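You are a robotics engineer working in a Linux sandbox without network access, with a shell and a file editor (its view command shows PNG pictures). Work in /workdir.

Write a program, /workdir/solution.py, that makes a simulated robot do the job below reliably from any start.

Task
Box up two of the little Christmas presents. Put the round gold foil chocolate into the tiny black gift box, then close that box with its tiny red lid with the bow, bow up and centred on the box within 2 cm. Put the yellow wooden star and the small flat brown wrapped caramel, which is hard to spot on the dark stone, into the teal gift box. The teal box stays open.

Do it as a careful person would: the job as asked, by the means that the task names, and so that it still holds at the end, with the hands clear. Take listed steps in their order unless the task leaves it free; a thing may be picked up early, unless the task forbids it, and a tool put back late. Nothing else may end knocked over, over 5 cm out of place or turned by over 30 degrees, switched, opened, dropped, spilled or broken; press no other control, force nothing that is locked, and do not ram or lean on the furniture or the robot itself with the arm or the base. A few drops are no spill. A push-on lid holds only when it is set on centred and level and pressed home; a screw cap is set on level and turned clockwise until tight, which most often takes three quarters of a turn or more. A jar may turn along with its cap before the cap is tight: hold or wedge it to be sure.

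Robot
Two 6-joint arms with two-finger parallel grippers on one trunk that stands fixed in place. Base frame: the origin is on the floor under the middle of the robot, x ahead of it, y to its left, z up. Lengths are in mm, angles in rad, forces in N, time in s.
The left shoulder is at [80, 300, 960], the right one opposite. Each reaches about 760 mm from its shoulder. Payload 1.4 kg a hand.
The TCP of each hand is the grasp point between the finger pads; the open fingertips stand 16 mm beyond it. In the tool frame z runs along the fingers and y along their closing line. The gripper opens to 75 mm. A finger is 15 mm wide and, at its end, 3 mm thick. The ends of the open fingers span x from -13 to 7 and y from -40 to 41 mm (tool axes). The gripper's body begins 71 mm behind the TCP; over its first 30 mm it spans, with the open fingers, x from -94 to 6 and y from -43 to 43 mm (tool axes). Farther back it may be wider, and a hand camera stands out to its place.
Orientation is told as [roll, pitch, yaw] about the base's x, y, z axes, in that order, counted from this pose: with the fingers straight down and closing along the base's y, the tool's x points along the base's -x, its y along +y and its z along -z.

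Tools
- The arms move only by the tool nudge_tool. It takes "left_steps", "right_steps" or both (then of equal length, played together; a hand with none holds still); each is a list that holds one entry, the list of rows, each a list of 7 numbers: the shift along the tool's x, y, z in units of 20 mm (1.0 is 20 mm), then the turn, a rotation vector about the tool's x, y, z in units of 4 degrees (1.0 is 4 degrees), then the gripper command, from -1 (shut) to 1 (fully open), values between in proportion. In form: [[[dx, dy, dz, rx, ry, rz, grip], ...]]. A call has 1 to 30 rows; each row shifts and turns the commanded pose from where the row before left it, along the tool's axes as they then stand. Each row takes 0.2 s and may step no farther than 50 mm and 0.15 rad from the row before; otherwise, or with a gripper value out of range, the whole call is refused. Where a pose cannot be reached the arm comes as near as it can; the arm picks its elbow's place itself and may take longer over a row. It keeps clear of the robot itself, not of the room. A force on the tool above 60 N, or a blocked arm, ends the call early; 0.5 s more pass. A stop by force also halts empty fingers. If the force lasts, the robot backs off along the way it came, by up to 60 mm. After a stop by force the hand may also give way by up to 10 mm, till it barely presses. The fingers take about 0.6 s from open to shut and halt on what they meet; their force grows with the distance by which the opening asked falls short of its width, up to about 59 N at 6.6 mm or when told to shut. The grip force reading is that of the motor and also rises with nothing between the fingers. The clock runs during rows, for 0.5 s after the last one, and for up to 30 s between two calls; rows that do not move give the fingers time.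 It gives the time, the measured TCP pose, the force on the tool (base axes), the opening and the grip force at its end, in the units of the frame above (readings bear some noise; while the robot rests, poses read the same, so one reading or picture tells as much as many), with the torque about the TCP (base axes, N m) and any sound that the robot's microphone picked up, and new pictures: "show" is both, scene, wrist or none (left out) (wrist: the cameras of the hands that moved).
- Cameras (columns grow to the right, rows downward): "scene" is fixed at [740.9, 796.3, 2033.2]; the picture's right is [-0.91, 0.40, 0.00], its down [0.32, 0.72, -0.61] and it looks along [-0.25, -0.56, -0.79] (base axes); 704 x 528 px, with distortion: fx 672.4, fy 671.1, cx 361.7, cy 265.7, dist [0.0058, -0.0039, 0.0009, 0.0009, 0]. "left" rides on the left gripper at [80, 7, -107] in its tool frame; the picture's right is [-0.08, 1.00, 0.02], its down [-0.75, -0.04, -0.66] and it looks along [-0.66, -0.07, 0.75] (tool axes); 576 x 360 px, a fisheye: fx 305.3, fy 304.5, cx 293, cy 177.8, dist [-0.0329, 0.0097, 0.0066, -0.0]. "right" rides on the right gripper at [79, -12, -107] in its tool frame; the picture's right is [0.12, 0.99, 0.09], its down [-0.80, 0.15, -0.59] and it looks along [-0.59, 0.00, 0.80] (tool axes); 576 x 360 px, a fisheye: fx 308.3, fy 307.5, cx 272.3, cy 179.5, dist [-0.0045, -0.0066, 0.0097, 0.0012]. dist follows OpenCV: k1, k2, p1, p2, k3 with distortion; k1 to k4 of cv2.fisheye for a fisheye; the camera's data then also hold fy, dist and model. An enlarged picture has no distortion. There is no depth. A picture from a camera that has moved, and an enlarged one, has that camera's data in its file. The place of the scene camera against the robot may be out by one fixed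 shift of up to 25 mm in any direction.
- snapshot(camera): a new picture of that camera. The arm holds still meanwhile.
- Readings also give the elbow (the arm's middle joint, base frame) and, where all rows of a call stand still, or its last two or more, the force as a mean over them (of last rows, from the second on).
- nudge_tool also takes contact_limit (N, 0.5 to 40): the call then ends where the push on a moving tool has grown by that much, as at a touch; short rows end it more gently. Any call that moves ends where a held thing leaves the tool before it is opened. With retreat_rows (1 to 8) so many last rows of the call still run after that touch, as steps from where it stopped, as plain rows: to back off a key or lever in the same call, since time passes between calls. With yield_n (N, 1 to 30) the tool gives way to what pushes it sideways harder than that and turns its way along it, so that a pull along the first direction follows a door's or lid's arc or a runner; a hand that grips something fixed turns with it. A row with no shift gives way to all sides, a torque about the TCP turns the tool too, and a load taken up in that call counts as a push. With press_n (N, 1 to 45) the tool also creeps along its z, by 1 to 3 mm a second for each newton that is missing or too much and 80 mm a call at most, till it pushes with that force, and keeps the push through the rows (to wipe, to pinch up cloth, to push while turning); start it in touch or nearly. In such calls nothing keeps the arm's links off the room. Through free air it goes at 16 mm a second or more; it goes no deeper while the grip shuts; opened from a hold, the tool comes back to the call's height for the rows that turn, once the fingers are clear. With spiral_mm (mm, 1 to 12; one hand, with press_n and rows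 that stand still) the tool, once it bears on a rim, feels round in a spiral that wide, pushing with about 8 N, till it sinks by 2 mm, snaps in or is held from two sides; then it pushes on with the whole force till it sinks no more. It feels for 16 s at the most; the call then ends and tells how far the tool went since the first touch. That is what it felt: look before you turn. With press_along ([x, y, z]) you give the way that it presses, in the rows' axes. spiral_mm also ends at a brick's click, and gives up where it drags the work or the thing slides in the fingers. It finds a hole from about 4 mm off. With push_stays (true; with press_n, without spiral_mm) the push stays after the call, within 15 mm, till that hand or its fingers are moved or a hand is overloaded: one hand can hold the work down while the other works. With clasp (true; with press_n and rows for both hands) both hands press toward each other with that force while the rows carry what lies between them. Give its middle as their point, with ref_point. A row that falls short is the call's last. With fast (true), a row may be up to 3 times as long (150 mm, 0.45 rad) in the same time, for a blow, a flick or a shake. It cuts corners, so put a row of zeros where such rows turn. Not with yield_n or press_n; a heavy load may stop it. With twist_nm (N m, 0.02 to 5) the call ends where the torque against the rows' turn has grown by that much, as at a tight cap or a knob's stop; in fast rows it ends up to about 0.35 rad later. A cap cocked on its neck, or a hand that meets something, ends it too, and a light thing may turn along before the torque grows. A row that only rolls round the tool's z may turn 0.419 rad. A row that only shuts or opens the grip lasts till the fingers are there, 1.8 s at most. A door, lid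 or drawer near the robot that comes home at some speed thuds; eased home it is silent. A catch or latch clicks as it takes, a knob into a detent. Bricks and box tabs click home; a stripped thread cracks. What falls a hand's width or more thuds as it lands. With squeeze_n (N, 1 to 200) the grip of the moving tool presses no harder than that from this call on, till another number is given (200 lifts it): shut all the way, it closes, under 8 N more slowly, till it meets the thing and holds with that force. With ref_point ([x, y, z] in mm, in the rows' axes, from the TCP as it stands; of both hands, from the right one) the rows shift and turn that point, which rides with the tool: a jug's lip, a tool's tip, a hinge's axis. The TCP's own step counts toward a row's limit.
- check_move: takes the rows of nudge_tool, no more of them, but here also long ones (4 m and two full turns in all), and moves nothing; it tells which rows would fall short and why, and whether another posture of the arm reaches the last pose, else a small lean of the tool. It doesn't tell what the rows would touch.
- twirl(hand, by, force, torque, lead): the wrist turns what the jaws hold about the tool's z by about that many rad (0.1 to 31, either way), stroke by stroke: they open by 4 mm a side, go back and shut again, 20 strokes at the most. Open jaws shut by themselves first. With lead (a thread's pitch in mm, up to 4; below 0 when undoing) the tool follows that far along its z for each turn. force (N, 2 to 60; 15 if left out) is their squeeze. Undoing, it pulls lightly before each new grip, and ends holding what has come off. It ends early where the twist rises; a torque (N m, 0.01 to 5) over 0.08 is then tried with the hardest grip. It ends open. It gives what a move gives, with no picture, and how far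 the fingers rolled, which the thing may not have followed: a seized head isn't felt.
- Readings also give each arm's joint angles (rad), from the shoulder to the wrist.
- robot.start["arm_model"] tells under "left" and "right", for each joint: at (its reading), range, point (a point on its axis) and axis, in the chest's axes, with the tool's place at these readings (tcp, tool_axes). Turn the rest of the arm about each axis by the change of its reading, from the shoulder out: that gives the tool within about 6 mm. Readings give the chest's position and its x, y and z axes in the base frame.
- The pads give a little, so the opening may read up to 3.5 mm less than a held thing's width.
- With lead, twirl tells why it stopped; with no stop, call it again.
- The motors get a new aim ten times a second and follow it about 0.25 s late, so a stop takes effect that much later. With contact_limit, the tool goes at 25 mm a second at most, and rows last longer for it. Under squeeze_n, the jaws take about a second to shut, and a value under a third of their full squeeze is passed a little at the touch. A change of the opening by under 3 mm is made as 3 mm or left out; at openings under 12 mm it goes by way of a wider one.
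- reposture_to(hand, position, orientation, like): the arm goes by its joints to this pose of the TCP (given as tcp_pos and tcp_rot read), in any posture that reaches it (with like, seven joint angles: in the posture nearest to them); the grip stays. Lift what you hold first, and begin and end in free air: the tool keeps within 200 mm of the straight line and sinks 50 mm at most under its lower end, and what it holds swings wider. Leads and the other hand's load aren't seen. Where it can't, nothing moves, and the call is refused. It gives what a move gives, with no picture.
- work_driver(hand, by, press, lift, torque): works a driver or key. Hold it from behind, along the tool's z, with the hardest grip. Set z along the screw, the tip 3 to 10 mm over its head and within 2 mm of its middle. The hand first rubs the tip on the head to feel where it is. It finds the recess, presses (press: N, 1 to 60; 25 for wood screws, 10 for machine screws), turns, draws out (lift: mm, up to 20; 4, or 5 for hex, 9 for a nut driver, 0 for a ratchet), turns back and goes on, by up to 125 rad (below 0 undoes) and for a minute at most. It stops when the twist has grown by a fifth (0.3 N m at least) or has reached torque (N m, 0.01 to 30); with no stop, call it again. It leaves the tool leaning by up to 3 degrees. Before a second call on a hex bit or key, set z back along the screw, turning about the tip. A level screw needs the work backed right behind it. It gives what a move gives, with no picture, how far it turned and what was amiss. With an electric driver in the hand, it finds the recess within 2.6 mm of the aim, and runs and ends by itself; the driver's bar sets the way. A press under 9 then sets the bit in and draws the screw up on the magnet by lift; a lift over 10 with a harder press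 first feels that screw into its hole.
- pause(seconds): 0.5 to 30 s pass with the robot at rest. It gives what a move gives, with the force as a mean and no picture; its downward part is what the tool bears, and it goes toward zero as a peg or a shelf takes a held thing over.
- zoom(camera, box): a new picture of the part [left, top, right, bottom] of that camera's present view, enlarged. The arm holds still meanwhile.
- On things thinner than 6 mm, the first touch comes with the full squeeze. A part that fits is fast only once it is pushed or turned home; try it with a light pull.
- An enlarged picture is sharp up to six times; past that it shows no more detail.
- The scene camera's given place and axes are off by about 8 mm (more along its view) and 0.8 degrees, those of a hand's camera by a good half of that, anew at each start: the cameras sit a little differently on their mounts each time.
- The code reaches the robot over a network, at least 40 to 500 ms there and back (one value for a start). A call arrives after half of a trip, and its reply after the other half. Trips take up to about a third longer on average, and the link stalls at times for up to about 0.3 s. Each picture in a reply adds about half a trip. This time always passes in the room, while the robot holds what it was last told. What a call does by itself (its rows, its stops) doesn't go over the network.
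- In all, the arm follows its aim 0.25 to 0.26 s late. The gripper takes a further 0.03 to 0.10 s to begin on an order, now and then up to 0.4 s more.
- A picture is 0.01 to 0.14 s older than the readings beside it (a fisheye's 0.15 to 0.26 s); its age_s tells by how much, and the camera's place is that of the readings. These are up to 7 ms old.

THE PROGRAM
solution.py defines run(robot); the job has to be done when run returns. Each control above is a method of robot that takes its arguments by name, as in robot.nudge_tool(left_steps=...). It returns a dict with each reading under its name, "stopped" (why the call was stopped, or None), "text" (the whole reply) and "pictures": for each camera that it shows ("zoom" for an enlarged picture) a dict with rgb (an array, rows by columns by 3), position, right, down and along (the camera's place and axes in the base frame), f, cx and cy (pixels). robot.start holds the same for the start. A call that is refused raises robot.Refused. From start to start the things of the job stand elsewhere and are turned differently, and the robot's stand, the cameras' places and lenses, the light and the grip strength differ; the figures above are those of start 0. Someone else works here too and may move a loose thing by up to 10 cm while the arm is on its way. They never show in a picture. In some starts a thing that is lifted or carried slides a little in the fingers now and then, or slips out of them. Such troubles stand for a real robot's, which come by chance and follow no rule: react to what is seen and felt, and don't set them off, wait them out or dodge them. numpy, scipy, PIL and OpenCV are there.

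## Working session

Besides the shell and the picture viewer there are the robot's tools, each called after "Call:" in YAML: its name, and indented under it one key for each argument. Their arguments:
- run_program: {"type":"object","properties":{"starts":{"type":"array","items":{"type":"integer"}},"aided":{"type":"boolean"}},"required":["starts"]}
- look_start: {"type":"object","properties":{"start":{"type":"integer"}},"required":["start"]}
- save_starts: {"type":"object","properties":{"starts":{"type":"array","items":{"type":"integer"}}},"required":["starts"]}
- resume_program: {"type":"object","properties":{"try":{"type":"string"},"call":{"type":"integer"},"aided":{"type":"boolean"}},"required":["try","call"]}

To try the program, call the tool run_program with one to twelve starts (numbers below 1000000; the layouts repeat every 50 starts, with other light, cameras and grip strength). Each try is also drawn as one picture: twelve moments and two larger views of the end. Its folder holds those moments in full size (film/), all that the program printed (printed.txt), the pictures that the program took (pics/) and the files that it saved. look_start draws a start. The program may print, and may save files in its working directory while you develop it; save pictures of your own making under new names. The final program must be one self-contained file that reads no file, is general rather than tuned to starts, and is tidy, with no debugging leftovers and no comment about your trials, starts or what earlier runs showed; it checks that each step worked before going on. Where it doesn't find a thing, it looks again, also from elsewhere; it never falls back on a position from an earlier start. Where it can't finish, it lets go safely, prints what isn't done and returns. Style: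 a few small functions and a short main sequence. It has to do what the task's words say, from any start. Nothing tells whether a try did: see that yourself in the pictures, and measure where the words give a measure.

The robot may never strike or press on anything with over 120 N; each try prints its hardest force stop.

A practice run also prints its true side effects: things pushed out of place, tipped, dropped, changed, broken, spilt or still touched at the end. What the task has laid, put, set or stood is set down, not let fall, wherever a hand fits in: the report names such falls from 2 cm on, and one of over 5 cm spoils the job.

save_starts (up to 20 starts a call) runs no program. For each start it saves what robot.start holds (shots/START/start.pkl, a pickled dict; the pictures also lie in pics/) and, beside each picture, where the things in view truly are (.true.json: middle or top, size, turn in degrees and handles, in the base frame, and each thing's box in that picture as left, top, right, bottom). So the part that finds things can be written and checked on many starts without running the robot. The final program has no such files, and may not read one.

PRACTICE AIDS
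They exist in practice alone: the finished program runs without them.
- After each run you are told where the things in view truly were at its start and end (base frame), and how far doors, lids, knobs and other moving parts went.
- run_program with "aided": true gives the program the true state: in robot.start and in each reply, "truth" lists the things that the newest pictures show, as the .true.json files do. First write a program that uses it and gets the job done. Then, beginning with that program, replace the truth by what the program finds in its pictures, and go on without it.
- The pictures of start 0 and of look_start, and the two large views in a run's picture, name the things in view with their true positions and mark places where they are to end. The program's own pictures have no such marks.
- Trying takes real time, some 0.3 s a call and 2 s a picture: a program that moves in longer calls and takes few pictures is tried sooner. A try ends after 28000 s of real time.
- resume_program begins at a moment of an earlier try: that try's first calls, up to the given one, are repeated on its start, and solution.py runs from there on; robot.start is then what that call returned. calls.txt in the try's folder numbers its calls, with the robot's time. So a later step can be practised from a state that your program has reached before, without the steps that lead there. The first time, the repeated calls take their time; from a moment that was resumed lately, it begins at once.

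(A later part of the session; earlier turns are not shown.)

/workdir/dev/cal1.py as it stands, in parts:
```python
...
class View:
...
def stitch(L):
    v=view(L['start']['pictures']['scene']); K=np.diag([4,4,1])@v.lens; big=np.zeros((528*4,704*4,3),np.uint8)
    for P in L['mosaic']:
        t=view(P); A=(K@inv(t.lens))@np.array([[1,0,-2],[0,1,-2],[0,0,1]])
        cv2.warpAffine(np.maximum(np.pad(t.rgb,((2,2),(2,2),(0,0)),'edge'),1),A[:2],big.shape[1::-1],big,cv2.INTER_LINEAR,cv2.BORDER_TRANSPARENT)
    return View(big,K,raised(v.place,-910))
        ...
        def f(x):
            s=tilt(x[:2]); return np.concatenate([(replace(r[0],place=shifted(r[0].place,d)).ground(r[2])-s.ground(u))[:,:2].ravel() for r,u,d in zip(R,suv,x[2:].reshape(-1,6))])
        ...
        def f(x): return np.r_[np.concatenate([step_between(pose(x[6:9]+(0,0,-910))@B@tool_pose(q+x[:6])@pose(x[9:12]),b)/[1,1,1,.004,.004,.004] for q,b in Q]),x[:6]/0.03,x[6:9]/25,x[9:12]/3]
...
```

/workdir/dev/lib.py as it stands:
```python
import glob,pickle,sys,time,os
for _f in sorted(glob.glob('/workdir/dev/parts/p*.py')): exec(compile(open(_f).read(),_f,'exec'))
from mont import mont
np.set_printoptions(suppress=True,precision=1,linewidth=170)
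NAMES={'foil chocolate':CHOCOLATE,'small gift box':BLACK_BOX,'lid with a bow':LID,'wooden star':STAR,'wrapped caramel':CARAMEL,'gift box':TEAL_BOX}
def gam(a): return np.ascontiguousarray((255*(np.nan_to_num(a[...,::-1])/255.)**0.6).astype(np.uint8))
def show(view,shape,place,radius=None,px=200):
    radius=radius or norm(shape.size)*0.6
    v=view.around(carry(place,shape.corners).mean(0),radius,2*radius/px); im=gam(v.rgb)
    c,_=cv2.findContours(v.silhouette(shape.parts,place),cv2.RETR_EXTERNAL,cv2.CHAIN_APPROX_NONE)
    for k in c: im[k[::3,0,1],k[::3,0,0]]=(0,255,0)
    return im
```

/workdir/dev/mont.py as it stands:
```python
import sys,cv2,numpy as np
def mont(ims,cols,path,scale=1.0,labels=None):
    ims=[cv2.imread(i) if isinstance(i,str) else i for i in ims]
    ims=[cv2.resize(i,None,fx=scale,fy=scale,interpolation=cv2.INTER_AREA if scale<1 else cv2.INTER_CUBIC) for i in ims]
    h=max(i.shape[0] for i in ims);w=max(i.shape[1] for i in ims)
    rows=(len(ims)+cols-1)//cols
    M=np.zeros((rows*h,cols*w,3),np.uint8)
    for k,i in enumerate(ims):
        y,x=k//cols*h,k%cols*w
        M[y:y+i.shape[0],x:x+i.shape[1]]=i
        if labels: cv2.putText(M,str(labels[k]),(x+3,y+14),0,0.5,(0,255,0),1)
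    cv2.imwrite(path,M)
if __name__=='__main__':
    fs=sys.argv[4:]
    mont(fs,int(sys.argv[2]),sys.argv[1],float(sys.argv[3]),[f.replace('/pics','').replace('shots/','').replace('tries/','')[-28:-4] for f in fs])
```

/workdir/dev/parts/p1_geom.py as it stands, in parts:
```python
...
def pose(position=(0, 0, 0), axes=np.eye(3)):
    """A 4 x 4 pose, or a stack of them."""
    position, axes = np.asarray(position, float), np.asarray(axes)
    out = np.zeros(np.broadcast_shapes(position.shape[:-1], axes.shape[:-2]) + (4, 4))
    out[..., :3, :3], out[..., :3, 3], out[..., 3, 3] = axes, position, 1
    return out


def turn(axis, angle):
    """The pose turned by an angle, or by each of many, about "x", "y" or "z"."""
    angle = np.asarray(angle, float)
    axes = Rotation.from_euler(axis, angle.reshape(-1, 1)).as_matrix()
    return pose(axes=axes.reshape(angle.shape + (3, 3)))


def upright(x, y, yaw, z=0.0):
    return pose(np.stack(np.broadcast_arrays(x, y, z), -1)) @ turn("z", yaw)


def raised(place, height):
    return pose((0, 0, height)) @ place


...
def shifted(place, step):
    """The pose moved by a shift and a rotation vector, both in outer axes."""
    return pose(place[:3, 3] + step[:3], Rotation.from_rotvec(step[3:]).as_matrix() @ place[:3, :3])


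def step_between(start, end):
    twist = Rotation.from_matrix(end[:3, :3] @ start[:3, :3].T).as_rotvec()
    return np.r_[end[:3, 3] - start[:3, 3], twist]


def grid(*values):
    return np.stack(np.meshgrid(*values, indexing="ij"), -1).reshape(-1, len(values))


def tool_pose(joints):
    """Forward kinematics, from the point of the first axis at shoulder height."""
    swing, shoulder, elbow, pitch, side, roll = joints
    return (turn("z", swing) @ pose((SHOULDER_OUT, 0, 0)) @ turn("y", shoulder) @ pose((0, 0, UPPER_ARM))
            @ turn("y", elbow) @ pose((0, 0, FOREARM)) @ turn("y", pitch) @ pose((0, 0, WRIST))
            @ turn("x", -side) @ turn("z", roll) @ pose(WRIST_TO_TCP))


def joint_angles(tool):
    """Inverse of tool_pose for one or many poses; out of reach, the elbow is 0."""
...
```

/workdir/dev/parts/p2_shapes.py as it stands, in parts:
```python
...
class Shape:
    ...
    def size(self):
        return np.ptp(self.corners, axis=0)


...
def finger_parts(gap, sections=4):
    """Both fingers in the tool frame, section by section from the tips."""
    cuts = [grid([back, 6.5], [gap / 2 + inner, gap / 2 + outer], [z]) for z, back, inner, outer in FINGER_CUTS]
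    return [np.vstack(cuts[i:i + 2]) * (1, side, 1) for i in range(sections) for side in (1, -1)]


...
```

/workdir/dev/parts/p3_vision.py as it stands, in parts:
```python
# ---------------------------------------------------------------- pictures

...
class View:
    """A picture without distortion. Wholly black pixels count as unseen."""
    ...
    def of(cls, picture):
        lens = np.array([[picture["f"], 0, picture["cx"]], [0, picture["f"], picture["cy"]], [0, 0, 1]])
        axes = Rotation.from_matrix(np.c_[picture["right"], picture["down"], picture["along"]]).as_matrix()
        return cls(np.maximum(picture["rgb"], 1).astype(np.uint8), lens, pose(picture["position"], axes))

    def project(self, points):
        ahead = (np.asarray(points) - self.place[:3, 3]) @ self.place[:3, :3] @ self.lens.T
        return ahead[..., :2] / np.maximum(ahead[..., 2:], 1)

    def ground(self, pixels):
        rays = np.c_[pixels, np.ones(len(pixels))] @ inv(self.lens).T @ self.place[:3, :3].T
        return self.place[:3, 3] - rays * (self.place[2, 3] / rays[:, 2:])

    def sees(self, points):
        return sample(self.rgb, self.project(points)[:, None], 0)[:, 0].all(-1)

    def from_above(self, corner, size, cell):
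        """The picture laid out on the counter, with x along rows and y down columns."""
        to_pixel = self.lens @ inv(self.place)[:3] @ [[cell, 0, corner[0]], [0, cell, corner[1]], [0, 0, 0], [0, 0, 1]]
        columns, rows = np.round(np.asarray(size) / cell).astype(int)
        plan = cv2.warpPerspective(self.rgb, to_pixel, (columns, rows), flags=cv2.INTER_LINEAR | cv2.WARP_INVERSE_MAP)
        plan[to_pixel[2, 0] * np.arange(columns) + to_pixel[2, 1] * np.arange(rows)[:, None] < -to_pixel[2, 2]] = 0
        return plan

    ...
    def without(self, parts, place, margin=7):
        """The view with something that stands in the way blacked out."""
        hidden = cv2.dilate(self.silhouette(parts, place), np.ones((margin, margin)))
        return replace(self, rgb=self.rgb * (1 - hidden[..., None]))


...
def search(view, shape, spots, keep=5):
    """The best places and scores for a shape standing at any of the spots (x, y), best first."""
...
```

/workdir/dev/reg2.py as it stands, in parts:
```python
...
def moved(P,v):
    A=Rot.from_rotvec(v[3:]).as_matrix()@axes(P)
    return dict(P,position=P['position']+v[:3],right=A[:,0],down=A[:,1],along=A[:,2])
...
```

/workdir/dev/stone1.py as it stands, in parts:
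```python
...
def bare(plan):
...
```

View /workdir/view/a.png

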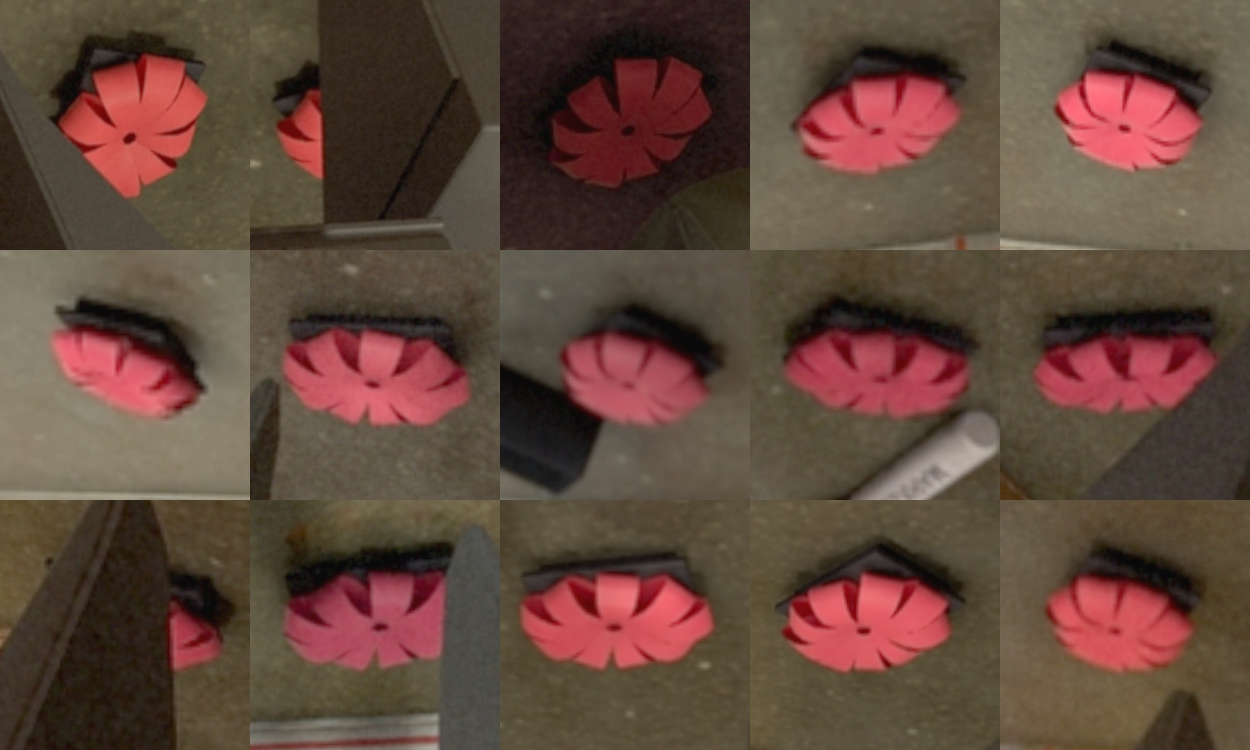

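```bash
cd /workdir && cat > dev/parts/p0_head.py <<'E'
"""Box up the presents."""
from dataclasses import dataclass, replace

import cv2
import numpy as np
from numpy.linalg import inv, norm
from scipy import ndimage
from scipy.optimize import least_squares, minimize
from scipy.spatial.transform import Rotation

SHOULDER_OUT, UPPER_ARM, FOREARM, WRIST = 20.0, 264.0, 252.2, 74.0
WRIST_TO_TCP = np.array([44.0, 0.0, 166.3])
STICTION = np.radians([0.14, 0.55, 0.4, 0.3, 0.18, 0.24])
SETTLED = np.radians([0.07, 0.08, 0.1, 0.15, 0.2, 0.5])
ARM_ERRORS = np.r_[np.full(6, 0.04), np.full(3, 30.0)]
FULL_GAP = 75.0
WRIST_BOX = [108, 0, 468, 360]
COUNTER_HEIGHT = 910.0
MAP_CORNER, MAP_SIZE = np.array([280.0, -660.0]), np.array([630.0, 1320.0])
GRAIN_CELL = 0.7


E
cat > dev/parts/p4_counter.py <<'E'
# ---------------------------------------------------------------- the counter

def grain(view, corner, size):
    """The stone's fine speckle seen from above, at even strength; 0 where unseen."""
    plan = view.from_above(corner, size, GRAIN_CELL)
    grey = np.log(plan.mean(2, dtype=np.float32) + 6)
    speckle = cv2.GaussianBlur(grey, (0, 0), 1.0) - cv2.GaussianBlur(grey, (0, 0), 3.5)
    speckle /= np.sqrt(cv2.GaussianBlur(speckle**2, (0, 0), 5)) + 0.004
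    return speckle * cv2.erode(plan.all(2).astype(np.uint8), np.ones((13, 13)))


def match_grain(view, stone, leeway, patch=48, span=432):
    """Rows of x, y where the view puts a patch of stone and x, y where the map has it."""
    start = ((view.place[:2, 3] + 130 * view.place[:2, 2] - MAP_CORNER) / GRAIN_CELL).astype(int) - span // 2
    seen = grain(view, MAP_CORNER + start * GRAIN_CELL, [span * GRAIN_CELL] * 2)
    known = cv2.warpAffine(stone, np.c_[np.eye(2), leeway - start], (span + 2 * leeway,) * 2)
    pairs = []
    for i, j in grid(*[np.arange(0, span - patch + 1, patch // 2)] * 2):
        piece, wide = seen[j:j + patch, i:i + patch], patch + 2 * leeway
        if np.mean(piece != 0) < 0.75:
            continue
        likeness = cv2.matchTemplate(known[j:j + wide, i:i + wide], piece, cv2.TM_CCORR) / patch**2
        _, peak, _, (x, y) = cv2.minMaxLoc(likeness)
        if peak > 0.12 and 0 < min(x, y) and max(x, y) < 2 * leeway:
            before, after = likeness[[y, y - 1], [x - 1, x]], likeness[[y, y + 1], [x + 1, x]]
            shift = np.array([x, y]) - leeway + (before - after) / (2 * (before + after) - 4 * peak)
            middle = MAP_CORNER + (start + (i, j) + (patch - 1) / 2) * GRAIN_CELL
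            pairs.append([*middle, *(middle + shift * GRAIN_CELL)])
    return np.reshape(pairs, (-1, 4))


def register(view, stone, leeways):
    """Find a hand camera's place from the grain. Returns the view, points and their pixels, or None."""
    for leeway in leeways:
        pairs = match_grain(view, stone, leeway)
        if len(pairs) >= 8:
            model = cv2.estimateAffine2D if leeway > 20 else cv2.findHomography
            _, agree = model(pairs[:, :2].copy(), pairs[:, 2:].copy(), method=cv2.RANSAC,
                             ransacReprojThreshold=0.7 + leeway / 30, maxIters=20000)
            pairs = pairs[agree.ravel() > 0]
        if len(pairs) < 8:
            return None
        pixels, points = view.project(np.insert(pairs[:, :2], 2, 0, 1)), np.insert(pairs[:, 2:], 2, 0, 1)
        spread = np.repeat([30, 0.1], 3)

        def misfit(step):
            return np.r_[(view.moved(step).project(points) - pixels).ravel(), step / spread]
        view = view.moved(least_squares(misfit, np.zeros(6), loss="soft_l1", x_scale=spread).x)
    return (view, points, pixels) if len(points) >= 14 else None


class Counter:
    """The scene camera's picture of the counter. Its top is the plane z = 0 of all places."""

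    def __init__(self, robot):
        self.robot = robot
        camera = View.of(robot.start["pictures"]["scene"])
        self.view = View(camera.rgb.repeat(4, 0).repeat(4, 1), np.diag([4, 4, 1]) @ camera.lens,
                         raised(camera.place, -COUNTER_HEIGHT))
        self.photograph()

    def photograph(self):
        """Piece a sharp picture of the working area together from enlarged tiles."""
        rgb = np.zeros_like(self.view.rgb)
        tile = np.array(rgb.shape[1::-1]) // 16
        area = self.view.project(grid(np.arange(360, 830, 10), np.arange(-560, 541, 10), [0]))
        for corner in grid(range(4), range(4)):
            if np.all(area // (4 * tile) == corner, 1).sum() > 15:
                box = np.r_[corner * tile, (corner + 1) * tile].tolist()
                part = View.of(self.robot.zoom(camera="scene", box=box)["pictures"]["zoom"])
                to_whole = self.view.lens @ inv(part.lens) @ [[1, 0, -2], [0, 1, -2], [0, 0, 1]]
                cv2.warpAffine(cv2.copyMakeBorder(part.rgb, 2, 2, 2, 2, cv2.BORDER_REPLICATE), to_whole[:2],
                               rgb.shape[1::-1], rgb, cv2.INTER_LINEAR, cv2.BORDER_TRANSPARENT)
        self.adopt(replace(self.view, rgb=rgb))

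    def adopt(self, view):
        self.view, self.stone = view, grain(view, MAP_CORNER, MAP_SIZE)

    def register(self, view, lost=False):
        """Like register, with a wider search when the view's place is only a rough guess."""
        tries = [(0, (80, 14, 5)), (0.08, (80, 14, 5)), (-0.08, (80, 14, 5))] if lost else [(0, (16, 5)), (0, (50, 14, 5))]
        found = (register(view.moved([0, 0, 0, 0, 0, yaw]), self.stone, leeways) for yaw, leeways in tries)
        return next(filter(None, found), None)

    def level(self, views):
        """Correct the scene camera's tilt, so that it lays the grain out as the hands' views do."""
        fixes = list(filter(None, (self.register(view, lost=True) for view in views)))
        middle = pose((550, 0, 0))

        def tilted(angles):
            return replace(self.view, place=middle @ turn("x", angles[0]) @ turn("y", angles[1]) @ inv(middle) @ self.view.place)

        def misfit(x):
            return np.concatenate([(view.moved(step).ground(pixels) - tilted(x).ground(self.view.project(points))).ravel()
                                   for (view, points, pixels), step in zip(fixes, x[2:].reshape(-1, 6))] + [5 * x[:2]])
        self.adopt(tilted(least_squares(misfit, np.zeros(2 + 6 * len(fixes)), loss="soft_l1", f_scale=0.15, x_scale="jac").x))


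E
cat > dev/parts/p5_hand.py <<'E'
# ---------------------------------------------------------------- the hands

class Hand:
    """One arm, steered by its joints. It learns from its camera where it truly is."""

    def __init__(self, robot, name):
        self.robot, self.name, self.side = robot, name, 1 if name == "left" else -1
        self.base = pose((60, 300 * self.side, 960 - COUNTER_HEIGHT))
        self.errors, self.fixes, self.mount = np.zeros(9), [], pose()
        self.opening, self.way = FULL_GAP, np.zeros(6)
        self.read(robot.start)
        self.aim = self.joints

    def read(self, reply):
        axes = Rotation.from_euler("xyz", reply[self.name + "_tcp_rot"]).as_matrix() @ np.diag([-1, 1, -1])
        self.reading = pose(reply[self.name + "_tcp_pos"], axes)
        self.joints = joint_angles(inv(self.base) @ raised(self.reading, -COUNTER_HEIGHT))
        self.gap = reply[self.name + "_finger_gap"]

    def place_at(self, joints, errors=None):
        errors = self.errors if errors is None else errors
        return pose(errors[6:]) @ self.base @ tool_pose((joints + errors[:6]).T)

    def joints_for(self, place):
        return joint_angles(inv(pose(self.errors[6:]) @ self.base) @ place) - self.errors[:6]

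    @property
    def place(self):
        return self.place_at(self.joints)

    def follow(self, path, stride=30, **options):
        """Go through joint angles, leading each joint by its stiction. False if the arm was stopped."""
        aims, last = [self.aim], self.joints
        for joints in path:
            way = np.where(joints == last, self.way, np.sign(joints - last))
            start = aims[-1] + (way - self.way) * STICTION
            travel = step_between(tool_pose(aims[-1]), tool_pose(start + joints - last))
            count = 1 + int(max(norm(travel[:3]) / stride, 250 * norm(joints - last) / stride, norm(travel[3:]) / 0.1))
            aims += list(np.linspace(start, start + joints - last, count + 1)[1:])
            last, self.way = joints, way
        tools = tool_pose(np.transpose(aims + aims[-1:]))
        steps = [step_between(pose(), inv(a) @ b) for a, b in zip(tools, tools[1:])]
        rows = [np.r_[step[:3] / 20, np.degrees(step[3:]) / 4, 2 * self.opening / FULL_GAP - 1].tolist() for step in steps]
        for first in range(0, len(rows), 30):
            reply = self.robot.nudge_tool(**{self.name + "_steps": [rows[first:first + 30]]}, **options)
            self.read(reply)
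            if reply["stopped"] or "out of reach" in reply["text"]:
                self.aim, self.way = self.joints, np.zeros(6)
                return False
        self.aim = aims[-1]
        return True

    def settle(self, joints, tolerance=1.0):
        """Creep up on joint angles until the fingers are within the tolerance of their place."""
        for _ in range(7):
            miss = step_between(self.place, self.place_at(joints))
            if norm(miss[:3]) < tolerance and norm(miss[3:]) < 0.025:
                break
            self.follow([np.where(abs(joints - self.joints) > SETTLED, joints, self.joints)], stride=4)

    def glance(self):
        """The hand camera's view, placed in the tool frame."""
        view = View.of(self.robot.zoom(camera=self.name, box=WRIST_BOX)["pictures"]["zoom"])
        return view.seen_from(self.mount @ inv(self.reading))

    def learn(self, joints, place):
        """Refit the arm's errors to all places found so far, trusting those near this one most."""
        self.fixes = self.fixes[-11:] + [(joints, place)]
        angles = np.array([fix[0] for fix in self.fixes])
        doubt = 0.2 + 6 * norm(angles - joints, axis=1) + 0.3 * np.arange(len(angles))[::-1]

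        def misfit(errors):
            steps = [step_between(guess, fix[1]) for guess, fix in zip(self.place_at(angles, errors), self.fixes)]
            return np.r_[(steps * np.repeat([1, 200], 3) / doubt[:, None]).ravel(), errors / ARM_ERRORS]
        self.errors = least_squares(misfit, self.errors, x_scale=ARM_ERRORS).x


E
python3 - <<'E'
s=open('/workdir/dev/parts/p3_vision.py').read()
s=s.replace('''    def project(self, points):''','''    def moved(self, step):
        return replace(self, place=shifted(self.place, np.asarray(step)))

    def seen_from(self, frame):
        return replace(self, place=frame @ self.place)

    def project(self, points):''')
open('/workdir/dev/parts/p3_vision.py','w').write(s)
E
cat > dev/t_ctl.py <<'E'
import pickle
def posture(hand,x,y,z,lean,roll=0):
    az=np.arctan2(y-300*hand.side,x-60)
    return upright(x,y,az,z)@turn('y',np.pi-np.radians(lean))@turn('z',np.radians(roll))
def run(robot):
    np.set_printoptions(suppress=True,precision=1,linewidth=170)
    H=[Hand(robot,n) for n in ('right','left')]; log={'start':robot.start,'f':[],'w':[]}
    for h in H:
        p=h.place.copy(); p[0,3]=min(p[0,3],300); p[2,3]=100
        h.follow([h.joints_for(p),h.joints_for(posture(h,170,470*h.side,100,0))])
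        log['f'].append((h.gap,vars(h.glance())))
    C=Counter(robot); S=[]
    for h in H:
        for x,y,t,r in [(450,380,18,0),(470,210,22,0),(450,40,30,-25)]:
            h.follow([h.joints_for(posture(h,x,y*h.side,115,t,r*h.side))]); S.append((h,h.joints,h.glance().without(finger_parts(h.gap),pose(),15)))
        h.follow([h.joints_for(posture(h,350,300*h.side,115,10))])
    for k in range(2): C.level([v.seen_from(h.place_at(q)) for h,q,v in S])
    for h,q,v in S:
        r=C.register(v.seen_from(h.place_at(q)),True)
        if r: h.learn(q,r[0].place@inv(v.place))
        print(h.name,r and len(r[1]),np.degrees(h.errors[:6]),h.errors[6:])
    log['view']=vars(C.view)
    h=H[0]; rng=np.random.default_rng(1); n=[0]; f=h.follow
    def g(*a,**k):
        r=f(*a,**k); n.append(step_between(h.place_at(q),h.place)[:3]); return r
    h.follow=g
    for x,y,t,r in [(420,-300,15,0),(480,-100,25,40),(600,-20,42,0),(450,0,25,-70),(560,-50,35,20),(500,100,42,-20)]:
        q0=h.joints_for(posture(h,x,y,80,t,r)); R=np.hypot(x-60,y+300)
        for up in (70,25,0):
            q=q0-np.eye(6)[1]*up/R; n.clear()
            if up==70: h.follow([q])
            else: h.settle(q)
            v=h.glance().without(finger_parts(h.gap),pose(),15); r_=C.register(v.seen_from(h.place)); e=np.zeros(6)
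            if r_: e=step_between(h.place,r_[0].place@inv(v.place)); h.learn(h.joints,r_[0].place@inv(v.place)); log['w'].append((h.joints,r_[0].place@inv(v.place),h.way))
            print(up,'reg',r_ and len(r_[1]),e[:3],np.degrees(e[3:]),'|',*n)
    pickle.dump(log,open('log.pkl','wb'))
E
cat dev/parts/p[0-5]*.py dev/t_ctl.py > solution.py
```

```text
(no output)
```

Call:
run_program:
  starts: [9]
  aided: true

```text
start 9: the program ran to its end; ended at 405 s after 145 calls; force stops 25, the hardest at 60 N; side effects: none; picture: runs/010_start9/film.png
truly, at the start (base frame, mm): foil chocolate middle [530.0, -28.0, 925.0], turned -8.0 degrees; small gift box middle [525.0, -146.0, 930.0], turned 61.0 degrees; lid with a bow middle [615.0, -416.0, 926.0], turned 40.0 degrees; wooden star middle [638.0, 358.0, 924.0], turned -129.0 degrees; gift box middle [606.0, 216.0, 947.0], turned 13.0 degrees; wrapped caramel middle [514.0, 62.0, 926.0], turned 105.0 degrees; front packing tape middle [758.0, -312.0, 1001.0], turned -89.0 degrees; mug middle [760.0, 285.0, 966.0], turned -129.0 degrees; box lid middle [590.0, -685.0, 937.0], turned -97.0 degrees; marker pen middle [811.0, -112.0, 925.0], turned -99.0 degrees
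truly, at the end (base frame, mm): foil chocolate middle [530.0, -28.0, 925.0], turned -8.0 degrees; small gift box middle [532.0, -144.0, 930.0], turned 61.0 degrees; lid with a bow middle [615.0, -416.0, 926.0], turned 40.0 degrees; wooden star middle [638.0, 358.0, 924.0], turned -129.0 degrees; gift box middle [606.0, 216.0, 947.0], turned 13.0 degrees; wrapped caramel middle [514.0, 62.0, 926.0], turned 105.0 degrees; top kitchen chest drawer middle [762.0, -14.0, 784.0], slid to 0.0 (shut 0.0, open 585.0); marker pen middle [811.0, -112.0, 925.0], turned -99.0 degrees; front packing tape middle [758.0, -312.0, 1001.0], turned -89.0 degrees; marker cap middle [862.0, -121.0, 925.0], turned -99.0 degrees; second kitchen chest drawer middle [762.0, -14.0, 641.0], slid to 0.0 (shut 0.0, open 585.0); mug middle [760.0, 285.0, 966.0], turned -129.0 degrees; teaspoon middle [895.0, 85.0, 922.0], turned -101.0 degrees
truly, parts that move: top kitchen chest drawer slides from 0 (shut) to 585 (open) mm: 0 at the start, 0 to 0 on the way, 0 at the end; second kitchen chest drawer slides from 0 (shut) to 585 (open) mm: 0 at the start, 0 to 0 on the way, 0 at the end
.1  0.3 -1.6  1.9] [-29.4   4.6   0.2]
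left 84 [-1.5  0.1 -0.2 -0.2 -1.4  2.6] [-31.6  -1.6   2.3]
left 63 [-0.7  0.6 -0.5 -0.4 -1.6  3.5] [-32.   -9.2   2.7]
70 reg 76 [-1.3 -1.4  2. ] [ 0.5  0.3 -0.1] | [ 2.9 -2.9  1.1]
25 reg 60 [ 1.9  2.9 -0.5] [-0.1 -0.1  0.2] | [-1.9  2.5 -1.4] [-0.2  0.   1.6] [ 0.3 -0.3 -0.7]
0 reg 48 [ 1.1 -0.5  0.2] [-0.   0.  -0.1] | [-0.8 -1.4 -0.1] [2.2 0.2 1.2] [-1.9 -0.2 -2.7] [2.2 0.4 2.9] [-0.6 -1.  -1.8] [-2.1  1.4  0.9] [ 0.3 -1.2  0.7]
70 reg 111 [-2.1  2.1 -1.2] [-0.2  0.1  0.1] | [ 2.2 -0.3  1.1]
25 reg 99 [ 0.2  2.3 -0. ] [ 0.1 -0.2  0.2] | [-1.6  0.9  2.8] [2.2 0.5 0. ] [-0.2 -0.8 -2.7] [-2.8  0.4  1.5] [ 0.  -0.2 -1.7] [ 0.  -0.7 -0.8] [ 1.  -0.3  2.2]
0 reg 84 [ 1.6 -0.6 -0.3] [ 0.   0.1 -0.1] | [-2.7 -1.9 -3.4] [4.5 3.4 7.4] [-2.1 -2.  -3.6] [1.5 2.1 0.3] [-0.6 -1.1 -6.7] [0.5 0.4 6.3] [-0.8  0.1 -3. ]
70 reg 96 [-6.9  0.5 -4.1] [-0.2  0.7  0.4] | [-1.  -0.7  4.8]
25 reg 119 [10.8  1.   0.2] [-0.  -0.4 -0.2] | [ 0.8 -1.5 -1.5] [0.9 1.7 1.8] [  0.7  -2.7 -11.3] [-1.1  0.4 -1.1] [-3.9 -1.2 -5. ] [-12.6  -6.9  -6.2] [-48.  -24.7 -25.8]
0 reg None [0. 0. 0.] [0. 0. 0.] | [-139.2  -74.8  -47.7] [-305.8 -164.7 -177.7] [-200.9 -102.2  -93.8] [-152.3  -68.3  -51.7] [-146.4  -65.5  -51.8] [-143.9  -64.4  -52.1] [-142.4  -63.9  -52. ]
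70 reg 48 [ 3.1 -0.1  5.4] [-0.1 -0.  -0.2] | [-2.5 -0.9 -3.5]
25 reg 57 [ 0.   2.9 -0.5] [ 0.2 -0.4  0.2] | [-0.9  1.4  3.4] [0.7 0.  0.9] [-0.4 -2.9 -6.5] [-0.   1.6  4.6] [-0.4 -0.8 -2.6] [1.4 1.1 8.8] [ 1.  -0.4 -8.2]
0 reg 60 [ 0.4 -0.1 -0.3] [-0.1 -0.1 -0.1] | [-1.7 -0.1  2.6] [ 0.1 -0.6 -0.1]
70 reg 114 [-14.7  -0.6  -6.5] [0.  0.8 0.4] | [-2.4  3.1 -6.8]
25 reg None [0. 0. 0.] [0. 0. 0.] | [4.4 1.3 2.4] [-2.2  0.4 -2.1] [ -2.2  -1.3 -11.2] [-9.9 -2.4 -7.2] [-41.5 -23.4 -27.4] [-164.8  -85.8 -112.3] [-258.1 -135.4 -181.6]
0 reg 26 [-2.   0.9  6.1] [ 0.4  0.8 -0.6] | [-102.6  -53.3  -53.7] [-102.   -53.4  -54. ] [-100.7  -53.2  -54.3] [-99.6 -52.9 -54. ] [-98.8 -53.  -54.1] [-98.3 -52.8 -54.2] [-97.2 -52.6 -54.3]
70 reg 27 [ 3.8 -0.6 -4.1] [-0.5 -0.9 -0.4] | [ -49.5 -191.  -122.3]
25 reg 21 [ 5.4 -0.1 -2.9] [ 0.1 -0.8  0.2] | [ -52.7 -189.8  -79.1] [ -56.5 -189.8  -80.9] [ -59.6 -189.8  -82.3] [ -60.2 -189.7  -83. ] [ -62.6 -189.7  -84.5] [ -63.  -189.9  -85.3] [ -64.9 -189.9  -85.6]
0 reg 22 [-7.9  0.6  8.7] [-0.4  2.  -1.1] | [ -63.4 -190.3  -62.9] [ -63.2 -190.5  -63.3] [ -62.3 -189.9  -63.5] [ -62.9 -190.   -63.8] [ -62.9 -189.6  -64.1] [ -64.4 -189.7  -64.2] [ -64.1 -189.7  -64.4]
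```

```bash
cd /workdir && cat > dev/t_ctl2.py <<'E'
import pickle
def posture(hand,x,y,z,lean,roll=0):
    az=np.arctan2(y-300*hand.side,x-60)
    return upright(x,y,az,z)@turn('y',np.pi-np.radians(lean))@turn('z',np.radians(roll))
def run(robot):
    np.set_printoptions(suppress=True,precision=2,linewidth=170)
    h=Hand(robot,'right'); STICTION[:]=0; log=[]
    p=h.place.copy(); p[0,3]=min(p[0,3],300); p[2,3]=100
    h.follow([h.joints_for(p),h.joints_for(posture(h,490,-150,100,28,0))])
    for j,step in ((0,.1),(1,.3),(2,.2),(3,.15),(4,.1)):
        for s in [1]*7+[-1]*11+[1]*9:
            a,q=h.aim,h.joints
            h.follow([h.joints+np.eye(6)[j]*np.radians(step*s)]); log.append((j,a,q,h.aim,h.joints))
    pickle.dump(log,open('log.pkl','wb'))
E
cat dev/parts/p[0-5]*.py dev/t_ctl2.py > solution.py; sed -n 40,75p runs/010_start9/calls.txt | cut -c1-200
```

```text
40 67.5 s nudge_tool
41 69.1 s nudge_tool
42 70.6 s nudge_tool
43 71.0 s zoom
44 74.2 s nudge_tool
45 74.6 s zoom
46 78.7 s nudge_tool
47 80.2 s nudge_tool
48 81.8 s nudge_tool
49 83.7 s nudge_tool
50 85.2 s nudge_tool
51 86.8 s nudge_tool
52 88.5 s nudge_tool
53 88.9 s zoom
54 92.2 s nudge_tool
55 94.6 s nudge_tool
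56 96.7 s nudge_tool
57 98.3 s nudge_tool
58 99.8 s nudge_tool
59 101.5 s nudge_tool
60 103.7 s nudge_tool
61 104.1 s zoom
62 107.4 s nudge_tool
63 107.8 s zoom
64 112.1 s nudge_tool
65 114.1 s nudge_tool
66 115.8 s nudge_tool
67 117.9 s nudge_tool
68 120.9 s nudge_tool
69 126.0 s nudge_tool
70 132.9 s nudge_tool
71 135.7 s nudge_tool
72 136.1 s zoom
73 143.7 s nudge_tool
74 150.6 s nudge_tool
75 155.3 s nudge_tool
```

Call:
run_program:
  starts: [9]
  aided: true

```text
start 9: the program ran to its end; ended at 185 s after 136 calls; force stops 0; side effects: none; picture: runs/011_start9/film.png
truly, at the start (base frame, mm): foil chocolate middle [530.0, -28.0, 925.0], turned -8.0 degrees; small gift box middle [525.0, -146.0, 930.0], turned 61.0 degrees; lid with a bow middle [615.0, -416.0, 926.0], turned 40.0 degrees; wooden star middle [638.0, 358.0, 924.0], turned -129.0 degrees; gift box middle [606.0, 216.0, 947.0], turned 13.0 degrees; wrapped caramel middle [514.0, 62.0, 926.0], turned 105.0 degrees; front packing tape middle [758.0, -312.0, 1001.0], turned -89.0 degrees; mug middle [760.0, 285.0, 966.0], turned -129.0 degrees; box lid middle [590.0, -685.0, 937.0], turned -97.0 degrees; marker pen middle [811.0, -112.0, 925.0], turned -99.0 degrees
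truly, at the end (base frame, mm): foil chocolate middle [530.0, -28.0, 925.0], turned -8.0 degrees; small gift box middle [525.0, -146.0, 930.0], turned 61.0 degrees; lid with a bow middle [615.0, -416.0, 926.0], turned 40.0 degrees; wooden star middle [638.0, 358.0, 924.0], turned -129.0 degrees; gift box middle [606.0, 216.0, 947.0], turned 13.0 degrees; wrapped caramel middle [514.0, 62.0, 926.0], turned 105.0 degrees; front packing tape middle [758.0, -312.0, 1001.0], turned -89.0 degrees; marker pen middle [811.0, -112.0, 925.0], turned -99.0 degrees; top kitchen chest drawer middle [762.0, -14.0, 784.0], slid to 0.0 (shut 0.0, open 585.0); mug middle [760.0, 285.0, 966.0], turned -129.0 degrees; marker cap middle [862.0, -121.0, 925.0], turned -99.0 degrees; brown parcel end middle [907.0, -281.0, 1001.0], turned -89.0 degrees
truly, parts that move: top kitchen chest drawer slides from 0 (shut) to 585 (open) mm: 0 at the start, 0 to 0 on the way, 0 at the end
```

```bash
cd /workdir && python3 - <<'E'
import pickle,numpy as np
L=pickle.load(open('runs/011_start9/log.pkl','rb'))
np.set_printoptions(suppress=True,precision=2,linewidth=200)
for j in range(5):
    X=[l for l in L if l[0]==j]
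    d=np.degrees([l[4]-l[2] for l in X])
    print('joint',j)
    for k in range(5):
        if k==j or abs(d[:,k]).max()>0.12: print(k,' '.join('%3d'%round(100*v) for v in d[:,k]))
E
```

```text
joint 0
0  16   7  14   0  16  15  15  -4  -8  -7  -7   0  -6 -14  -6  -7  -4  -1   0   3   7   5   4   9  -1   0   0
1  15  10  10   0  -4   2   0   0  -1   0   5   0   1  -4  16   4   6  -1   0  -1  -7   7   0  -1  -1  -6   0
2 -24 -22 -23   0   6  -3   5  -3 -13   5 -15   0  -2  13 -12 -10 -11   1   0   1  24 -10   0   2   1   8   0
3   9 -22  19   0 -14   1  -5   2   3  -5   9   0   1  -9  19   6   5   0   0   0 -17   3   0  -1   0  -8   0
4   0  -4   1   0  -2  -4   4   2  -2   1   3   0   3  12  -2 -14   2   1   0  -1  -3   3  -2   1   1  14   0
joint 1
0   4   4   0  -1 -12  15   1  -5   2   2   6   0  -4   4  -5   2  -2   1 -18  11   1   4  -3   1  -5   1   4
1   2  11  66   5   6  87   1   5  -3  -4  -2   0   6 -50 -17 -19 -43 -37  -3  -2  -7  -2  37 -13  83  -3  58
2   0  -1  10  -8  26 -25  -1 -26  -3   3   0 -14 -31  21 -11   0  -9   1  23  10  11  12 -29  41 -56  14  -9
3 -19   7   5  -3 -27  29   0  21   6 -17   9  14   8 -11  -1  -4  11   1 -32  -3  -3 -10  27 -39  65 -23  31
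4  -8   2   5   0  17 -18  -1   2   2   3 -18   0  13  -8  -3   5  -5   0  31 -14   2  -2   7   0   8   0  -2
joint 2
0   7  -1   2   1  -1  -1   1  -3   1  -3   2   0  -1   1  -4   2   2  -3   2   0   3   0  -6  -3  13   0  -9
1 -10   7   6  -6  -4   2   5  -3  -9  20  -7   6  -4   7  -6   6   8  -6   6  -8  -3   0  20 -12   7   0   5
2  11  51  -3  49  11  30  -8   7  14 -51 -20 -20 -23 -24 -14 -27 -22 -60  67  17  16  -3  -2  18  55  -3  16
3 -12 -29   8 -15  -7  -4  14  -4 -16  25   4   2  -2   0  -2   4  13   9 -16 -21   4   2  16 -18   1   2  19
4 -15   6  -2  -1   0   1  -1  -4   0   1  -1   0   0  -1   2  -1  -1   2  -1   0   4   0   9   1 -24   0  10
joint 3
1   1   0 -17  12  -9  -1   3   0  -1  -3   6   1   1  -2  -1   0  24   0   0   1   0  -3 -13  11  -9   1   0
2  -3   3  51 -12  13   4  -6   0   3   6 -64   4  -4   3   2   4 -57   3   0  -4   0  61  18  56 -19  -1 -32
3   3  -2  13  11  13  -3   4   0  -3  -4  29  -4   3 -52   0  -4  27  -2   0   3   0 -30 -16  14  -1   0  61
4  -2   0  -1   1 -10  14   0   0  -3   0  -2   3  -1   0   2  -2   1   0   0   1  -2  -2   1   4  -4  -1 -12
joint 4
0   0   0  -9   0   0   3  -5   0   0   0  -1  -4   0  -5  10   0 -11  15   2   0   0  -7   0  11   2  -6   0
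1   0   0   6  -2   0  -6  18 -13   9   0  -2   3   0  -6   4   0  -6  12 -14   0   0   2   0   8  -5  -3   0
2   3   0  -5   4   0   3 -39  22 -21   0   7  -9   0   9   1   0  10  42  21   0   0 -44   0 -22   1   8   0
3  -2   0  10  -1   0  -8  32 -20  11   0  -5   6   0  -3 -10   0 -10 -13 -19   0   0  42   0   8   4  -6   0
4   0   0  22   0   0  10  19   0   0   0   1  -3   0   2 -28   0   0 -25  -1   0   0  14   0  -4  16   9   0
```

```bash
cd /workdir
python3 - <<'E'
s=open('/workdir/dev/parts/p4_counter.py').read()
s=s.replace('''class Counter:''','''def disc(radius):
    return cv2.getStructuringElement(cv2.MORPH_ELLIPSE, (2 * int(radius) + 1,) * 2)


def on_map(layer, points):
    """The values of a map, one cell to the millimetre, under some points."""
    cells = np.clip(points[..., :2] - MAP_CORNER + 0.5, 0, MAP_SIZE - 1).astype(np.int32)
    return layer[cells[..., 1], cells[..., 0]]


def bare_stone(view):
    """A map of the empty counter: the largest area that no clear edge crosses."""
    plan = replace(view, rgb=cv2.blur(view.rgb, (3, 3))).from_above(MAP_CORNER, MAP_SIZE, 1)
    tone = cv2.GaussianBlur(np.log(cv2.medianBlur(plan, 7) + np.float32(20)), (0, 0), 1)
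    slope = cv2.morphologyEx(3 * tone - 2 * tone.mean(2, keepdims=True), cv2.MORPH_GRADIENT, disc(2)).max(2)
    count, edges, stats, _ = cv2.connectedComponentsWithStats(np.uint8(slope > 0.14))
    clear = (ndimage.maximum(slope, edges, range(count)) > 0.28) & (stats[:, cv2.CC_STAT_AREA] > 120)
    count, areas = cv2.connectedComponents(cv2.erode(np.uint8(~clear[edges] & plan.all(2)), disc(5)))
    shares = np.bincount(on_map(areas, grid(range(520, 720, 4), range(-200, 200, 4))), minlength=count + 1)
    return cv2.dilate(np.uint8(areas == 1 + shares[1:].argmax()), disc(5))


class Counter:''')
s=s.replace('''        self.view, self.stone = view, grain(view, MAP_CORNER, MAP_SIZE)
''','''        self.view, self.stone, self.bare = view, grain(view, MAP_CORNER, MAP_SIZE), bare_stone(view)
''')
s=s.rstrip()+'''

    def islands(self, shape):
        """The spots where something of about this shape's size stands, with bare stone around it."""
        rim = disc(shape.radius + 22) - np.pad(disc(shape.radius + 14), 8)
        around = cv2.filter2D(np.float32(self.bare), -1, rim / rim.sum(), borderType=cv2.BORDER_CONSTANT)
        spots = grid(range(340, 830, 3), range(-560, 560, 3), [shape.size[2] / 2])
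        seen = self.view.ground(self.view.project(spots))
        return spots[(on_map(cv2.dilate(self.bare, disc(5)), seen) == 0) & (on_map(around, seen) > 0.35), :2]

    def clutter(self, places):
        """A map of how high the things that are no part of the job can be, judged by their outlines."""
        view = self.view
        for shape, place in places.items():
            view = view.without([shape.corners], place, 45)
        front = ndimage.minimum_filter1d(np.where(self.bare.any(1), self.bare.argmax(1), MAP_SIZE[0]), 121)
        covered = np.uint8((self.bare == 0) & (np.arange(MAP_SIZE[0]) > front[:, None] + 15))
        unknown = covered * view.from_above(MAP_CORNER, MAP_SIZE, 1).all(2)
        heights = np.float32(18) * cv2.morphologyEx(unknown, cv2.MORPH_OPEN, disc(6))
        column = cv2.morphologyEx(unknown, cv2.MORPH_OPEN, disc(25))
        for height in range(10, 190, 10):
            spread = view.place[2, 3] / (view.place[2, 3] - height)
            shadow = np.c_[spread * np.eye(2), (1 - spread) * (view.place[:2, 3] - MAP_CORNER)]
            column &= cv2.warpAffine(covered, shadow, covered.shape[::-1], flags=cv2.WARP_INVERSE_MAP, borderValue=1)
            heights[column > 0] = height + 10
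        return heights


'''
open('/workdir/dev/parts/p4_counter.py','w').write(s)
E
cat > dev/find2.py <<'E'
import sys; sys.path.insert(0,'dev')
import cal1
from lib import *
ims=[]
for d in sorted(glob.glob('runs/007_start*')):
    L=pickle.load(open(d+'/log.pkl','rb')); P,W=pickle.load(open(d+'/cal.pkl','rb'))
    s=cal1.stitch(L); C=Counter.__new__(Counter); C.adopt(View(s.rgb,s.lens,P)); off=np.mean([(b-a)[:2,3] for h,a,b,_ in W],0)
    T={t['name']:t for t in L['start']['truth']}
    o=d[9:]; t0=time.time(); res={}; view=C.view
    for n in ['gift box','wooden star','lid with a bow','small gift box','foil chocolate','wrapped caramel']:
        sh=NAMES[n]; spots=C.islands(sh); spots=spots[view.sees(np.insert(spots,2,sh.size[2]/2,1))]
        F=search(view,sh,spots); c=np.array(T[n]['centre'][:2])+off
        good=[f for f in F if norm(f[0][:2,3]-c)<25]; bad=[f for f in F if norm(f[0][:2,3]-c)>=60]
        o+=' | %s %.2f/%.2f'%(sh.name[:3],good[0][1] if good else 0,bad[0][1] if bad else 0)
        res[sh]=F[0][0]; view=view.without(sh.parts,F[0][0],3)
    z=[fit([C.view],sh,res[sh],(0,1,2,5),(3,1.2,.5,.5))[0][2,3] for sh in (TEAL_BOX,STAR)]
    print(o,'%.0fs'%(time.time()-t0),np.array(z))
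    H=C.clutter(res); im=gam(C.view.from_above(MAP_CORNER,MAP_SIZE,1.0)); col=cv2.applyColorMap(np.uint8(H*1.3),cv2.COLORMAP_JET); im[H>0]=im[H>0]//2+col[H>0]//2
    ims.append(im[100:-100])
mont(ims,6,'view/a.png',0.45)
E
python3 dev/find2.py
```

```text
start0 | tea 0.70/0.31 | sta 0.84/0.27 | lid 0.72/0.30 | bla 0.71/0.43 | cho 0.79/0.46 | car 0.64/0.51 3s [0.5 0. ]
start1 | tea 0.75/0.20 | sta 0.81/0.17 | lid 0.64/0.32 | bla 0.73/0.42 | cho 0.82/0.41 | car 0.61/0.41 3s [10.8 -3.3]
start10 | tea 0.72/0.18 | sta 0.80/0.17 | lid 0.66/0.21 | bla 0.79/0.30 | cho 0.85/0.43 | car 0.73/0.45 3s [2.4 1.5]
start11 | tea 0.69/0.18 | sta 0.84/0.25 | lid 0.77/0.33 | bla 0.81/0.39 | cho 0.80/0.41 | car 0.55/0.46 3s [2.6 2.7]
start12 | tea 0.63/0.19 | sta 0.78/0.18 | lid 0.43/0.20 | bla 0.79/0.42 | cho 0.61/0.53 | car 0.00/0.44 3s [24.9 -0.2]
start2 | tea 0.71/0.16 | sta 0.85/0.22 | lid 0.57/0.23 | bla 0.74/0.41 | cho 0.83/0.48 | car 0.64/0.38 3s [ 2.4 -1.8]
start4 | tea 0.59/0.19 | sta 0.77/0.25 | lid 0.68/0.30 | bla 0.79/0.43 | cho 0.72/0.52 | car 0.76/0.55 3s [2.2 1.8]
start5 | tea 0.74/0.09 | sta 0.80/0.24 | lid 0.74/0.21 | bla 0.79/0.28 | cho 0.81/0.37 | car 0.53/0.44 3s [1.3 1.8]
start6 | tea 0.71/0.17 | sta 0.79/0.21 | lid 0.73/0.34 | bla 0.78/0.33 | cho 0.72/0.28 | car 0.44/0.44 3s [-15.    0.7]
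start7 | tea 0.77/0.22 | sta 0.84/0.22 | lid 0.73/0.21 | bla 0.73/0.34 | cho 0.76/0.41 | car 0.71/0.47 3s [ 9.9 -1.8]
start8 | tea 0.60/0.18 | sta 0.81/0.23 | lid 0.67/0.34 | bla 0.74/0.39 | cho 0.75/0.48 | car 0.73/0.45 3s [0.6 0.7]
start9 | tea 0.68/0.21 | sta 0.81/0.19 | lid 0.74/0.30 | bla 0.75/0.49 | cho 0.83/0.46 | car 0.66/0.59 3s [0.9 4.2]
```

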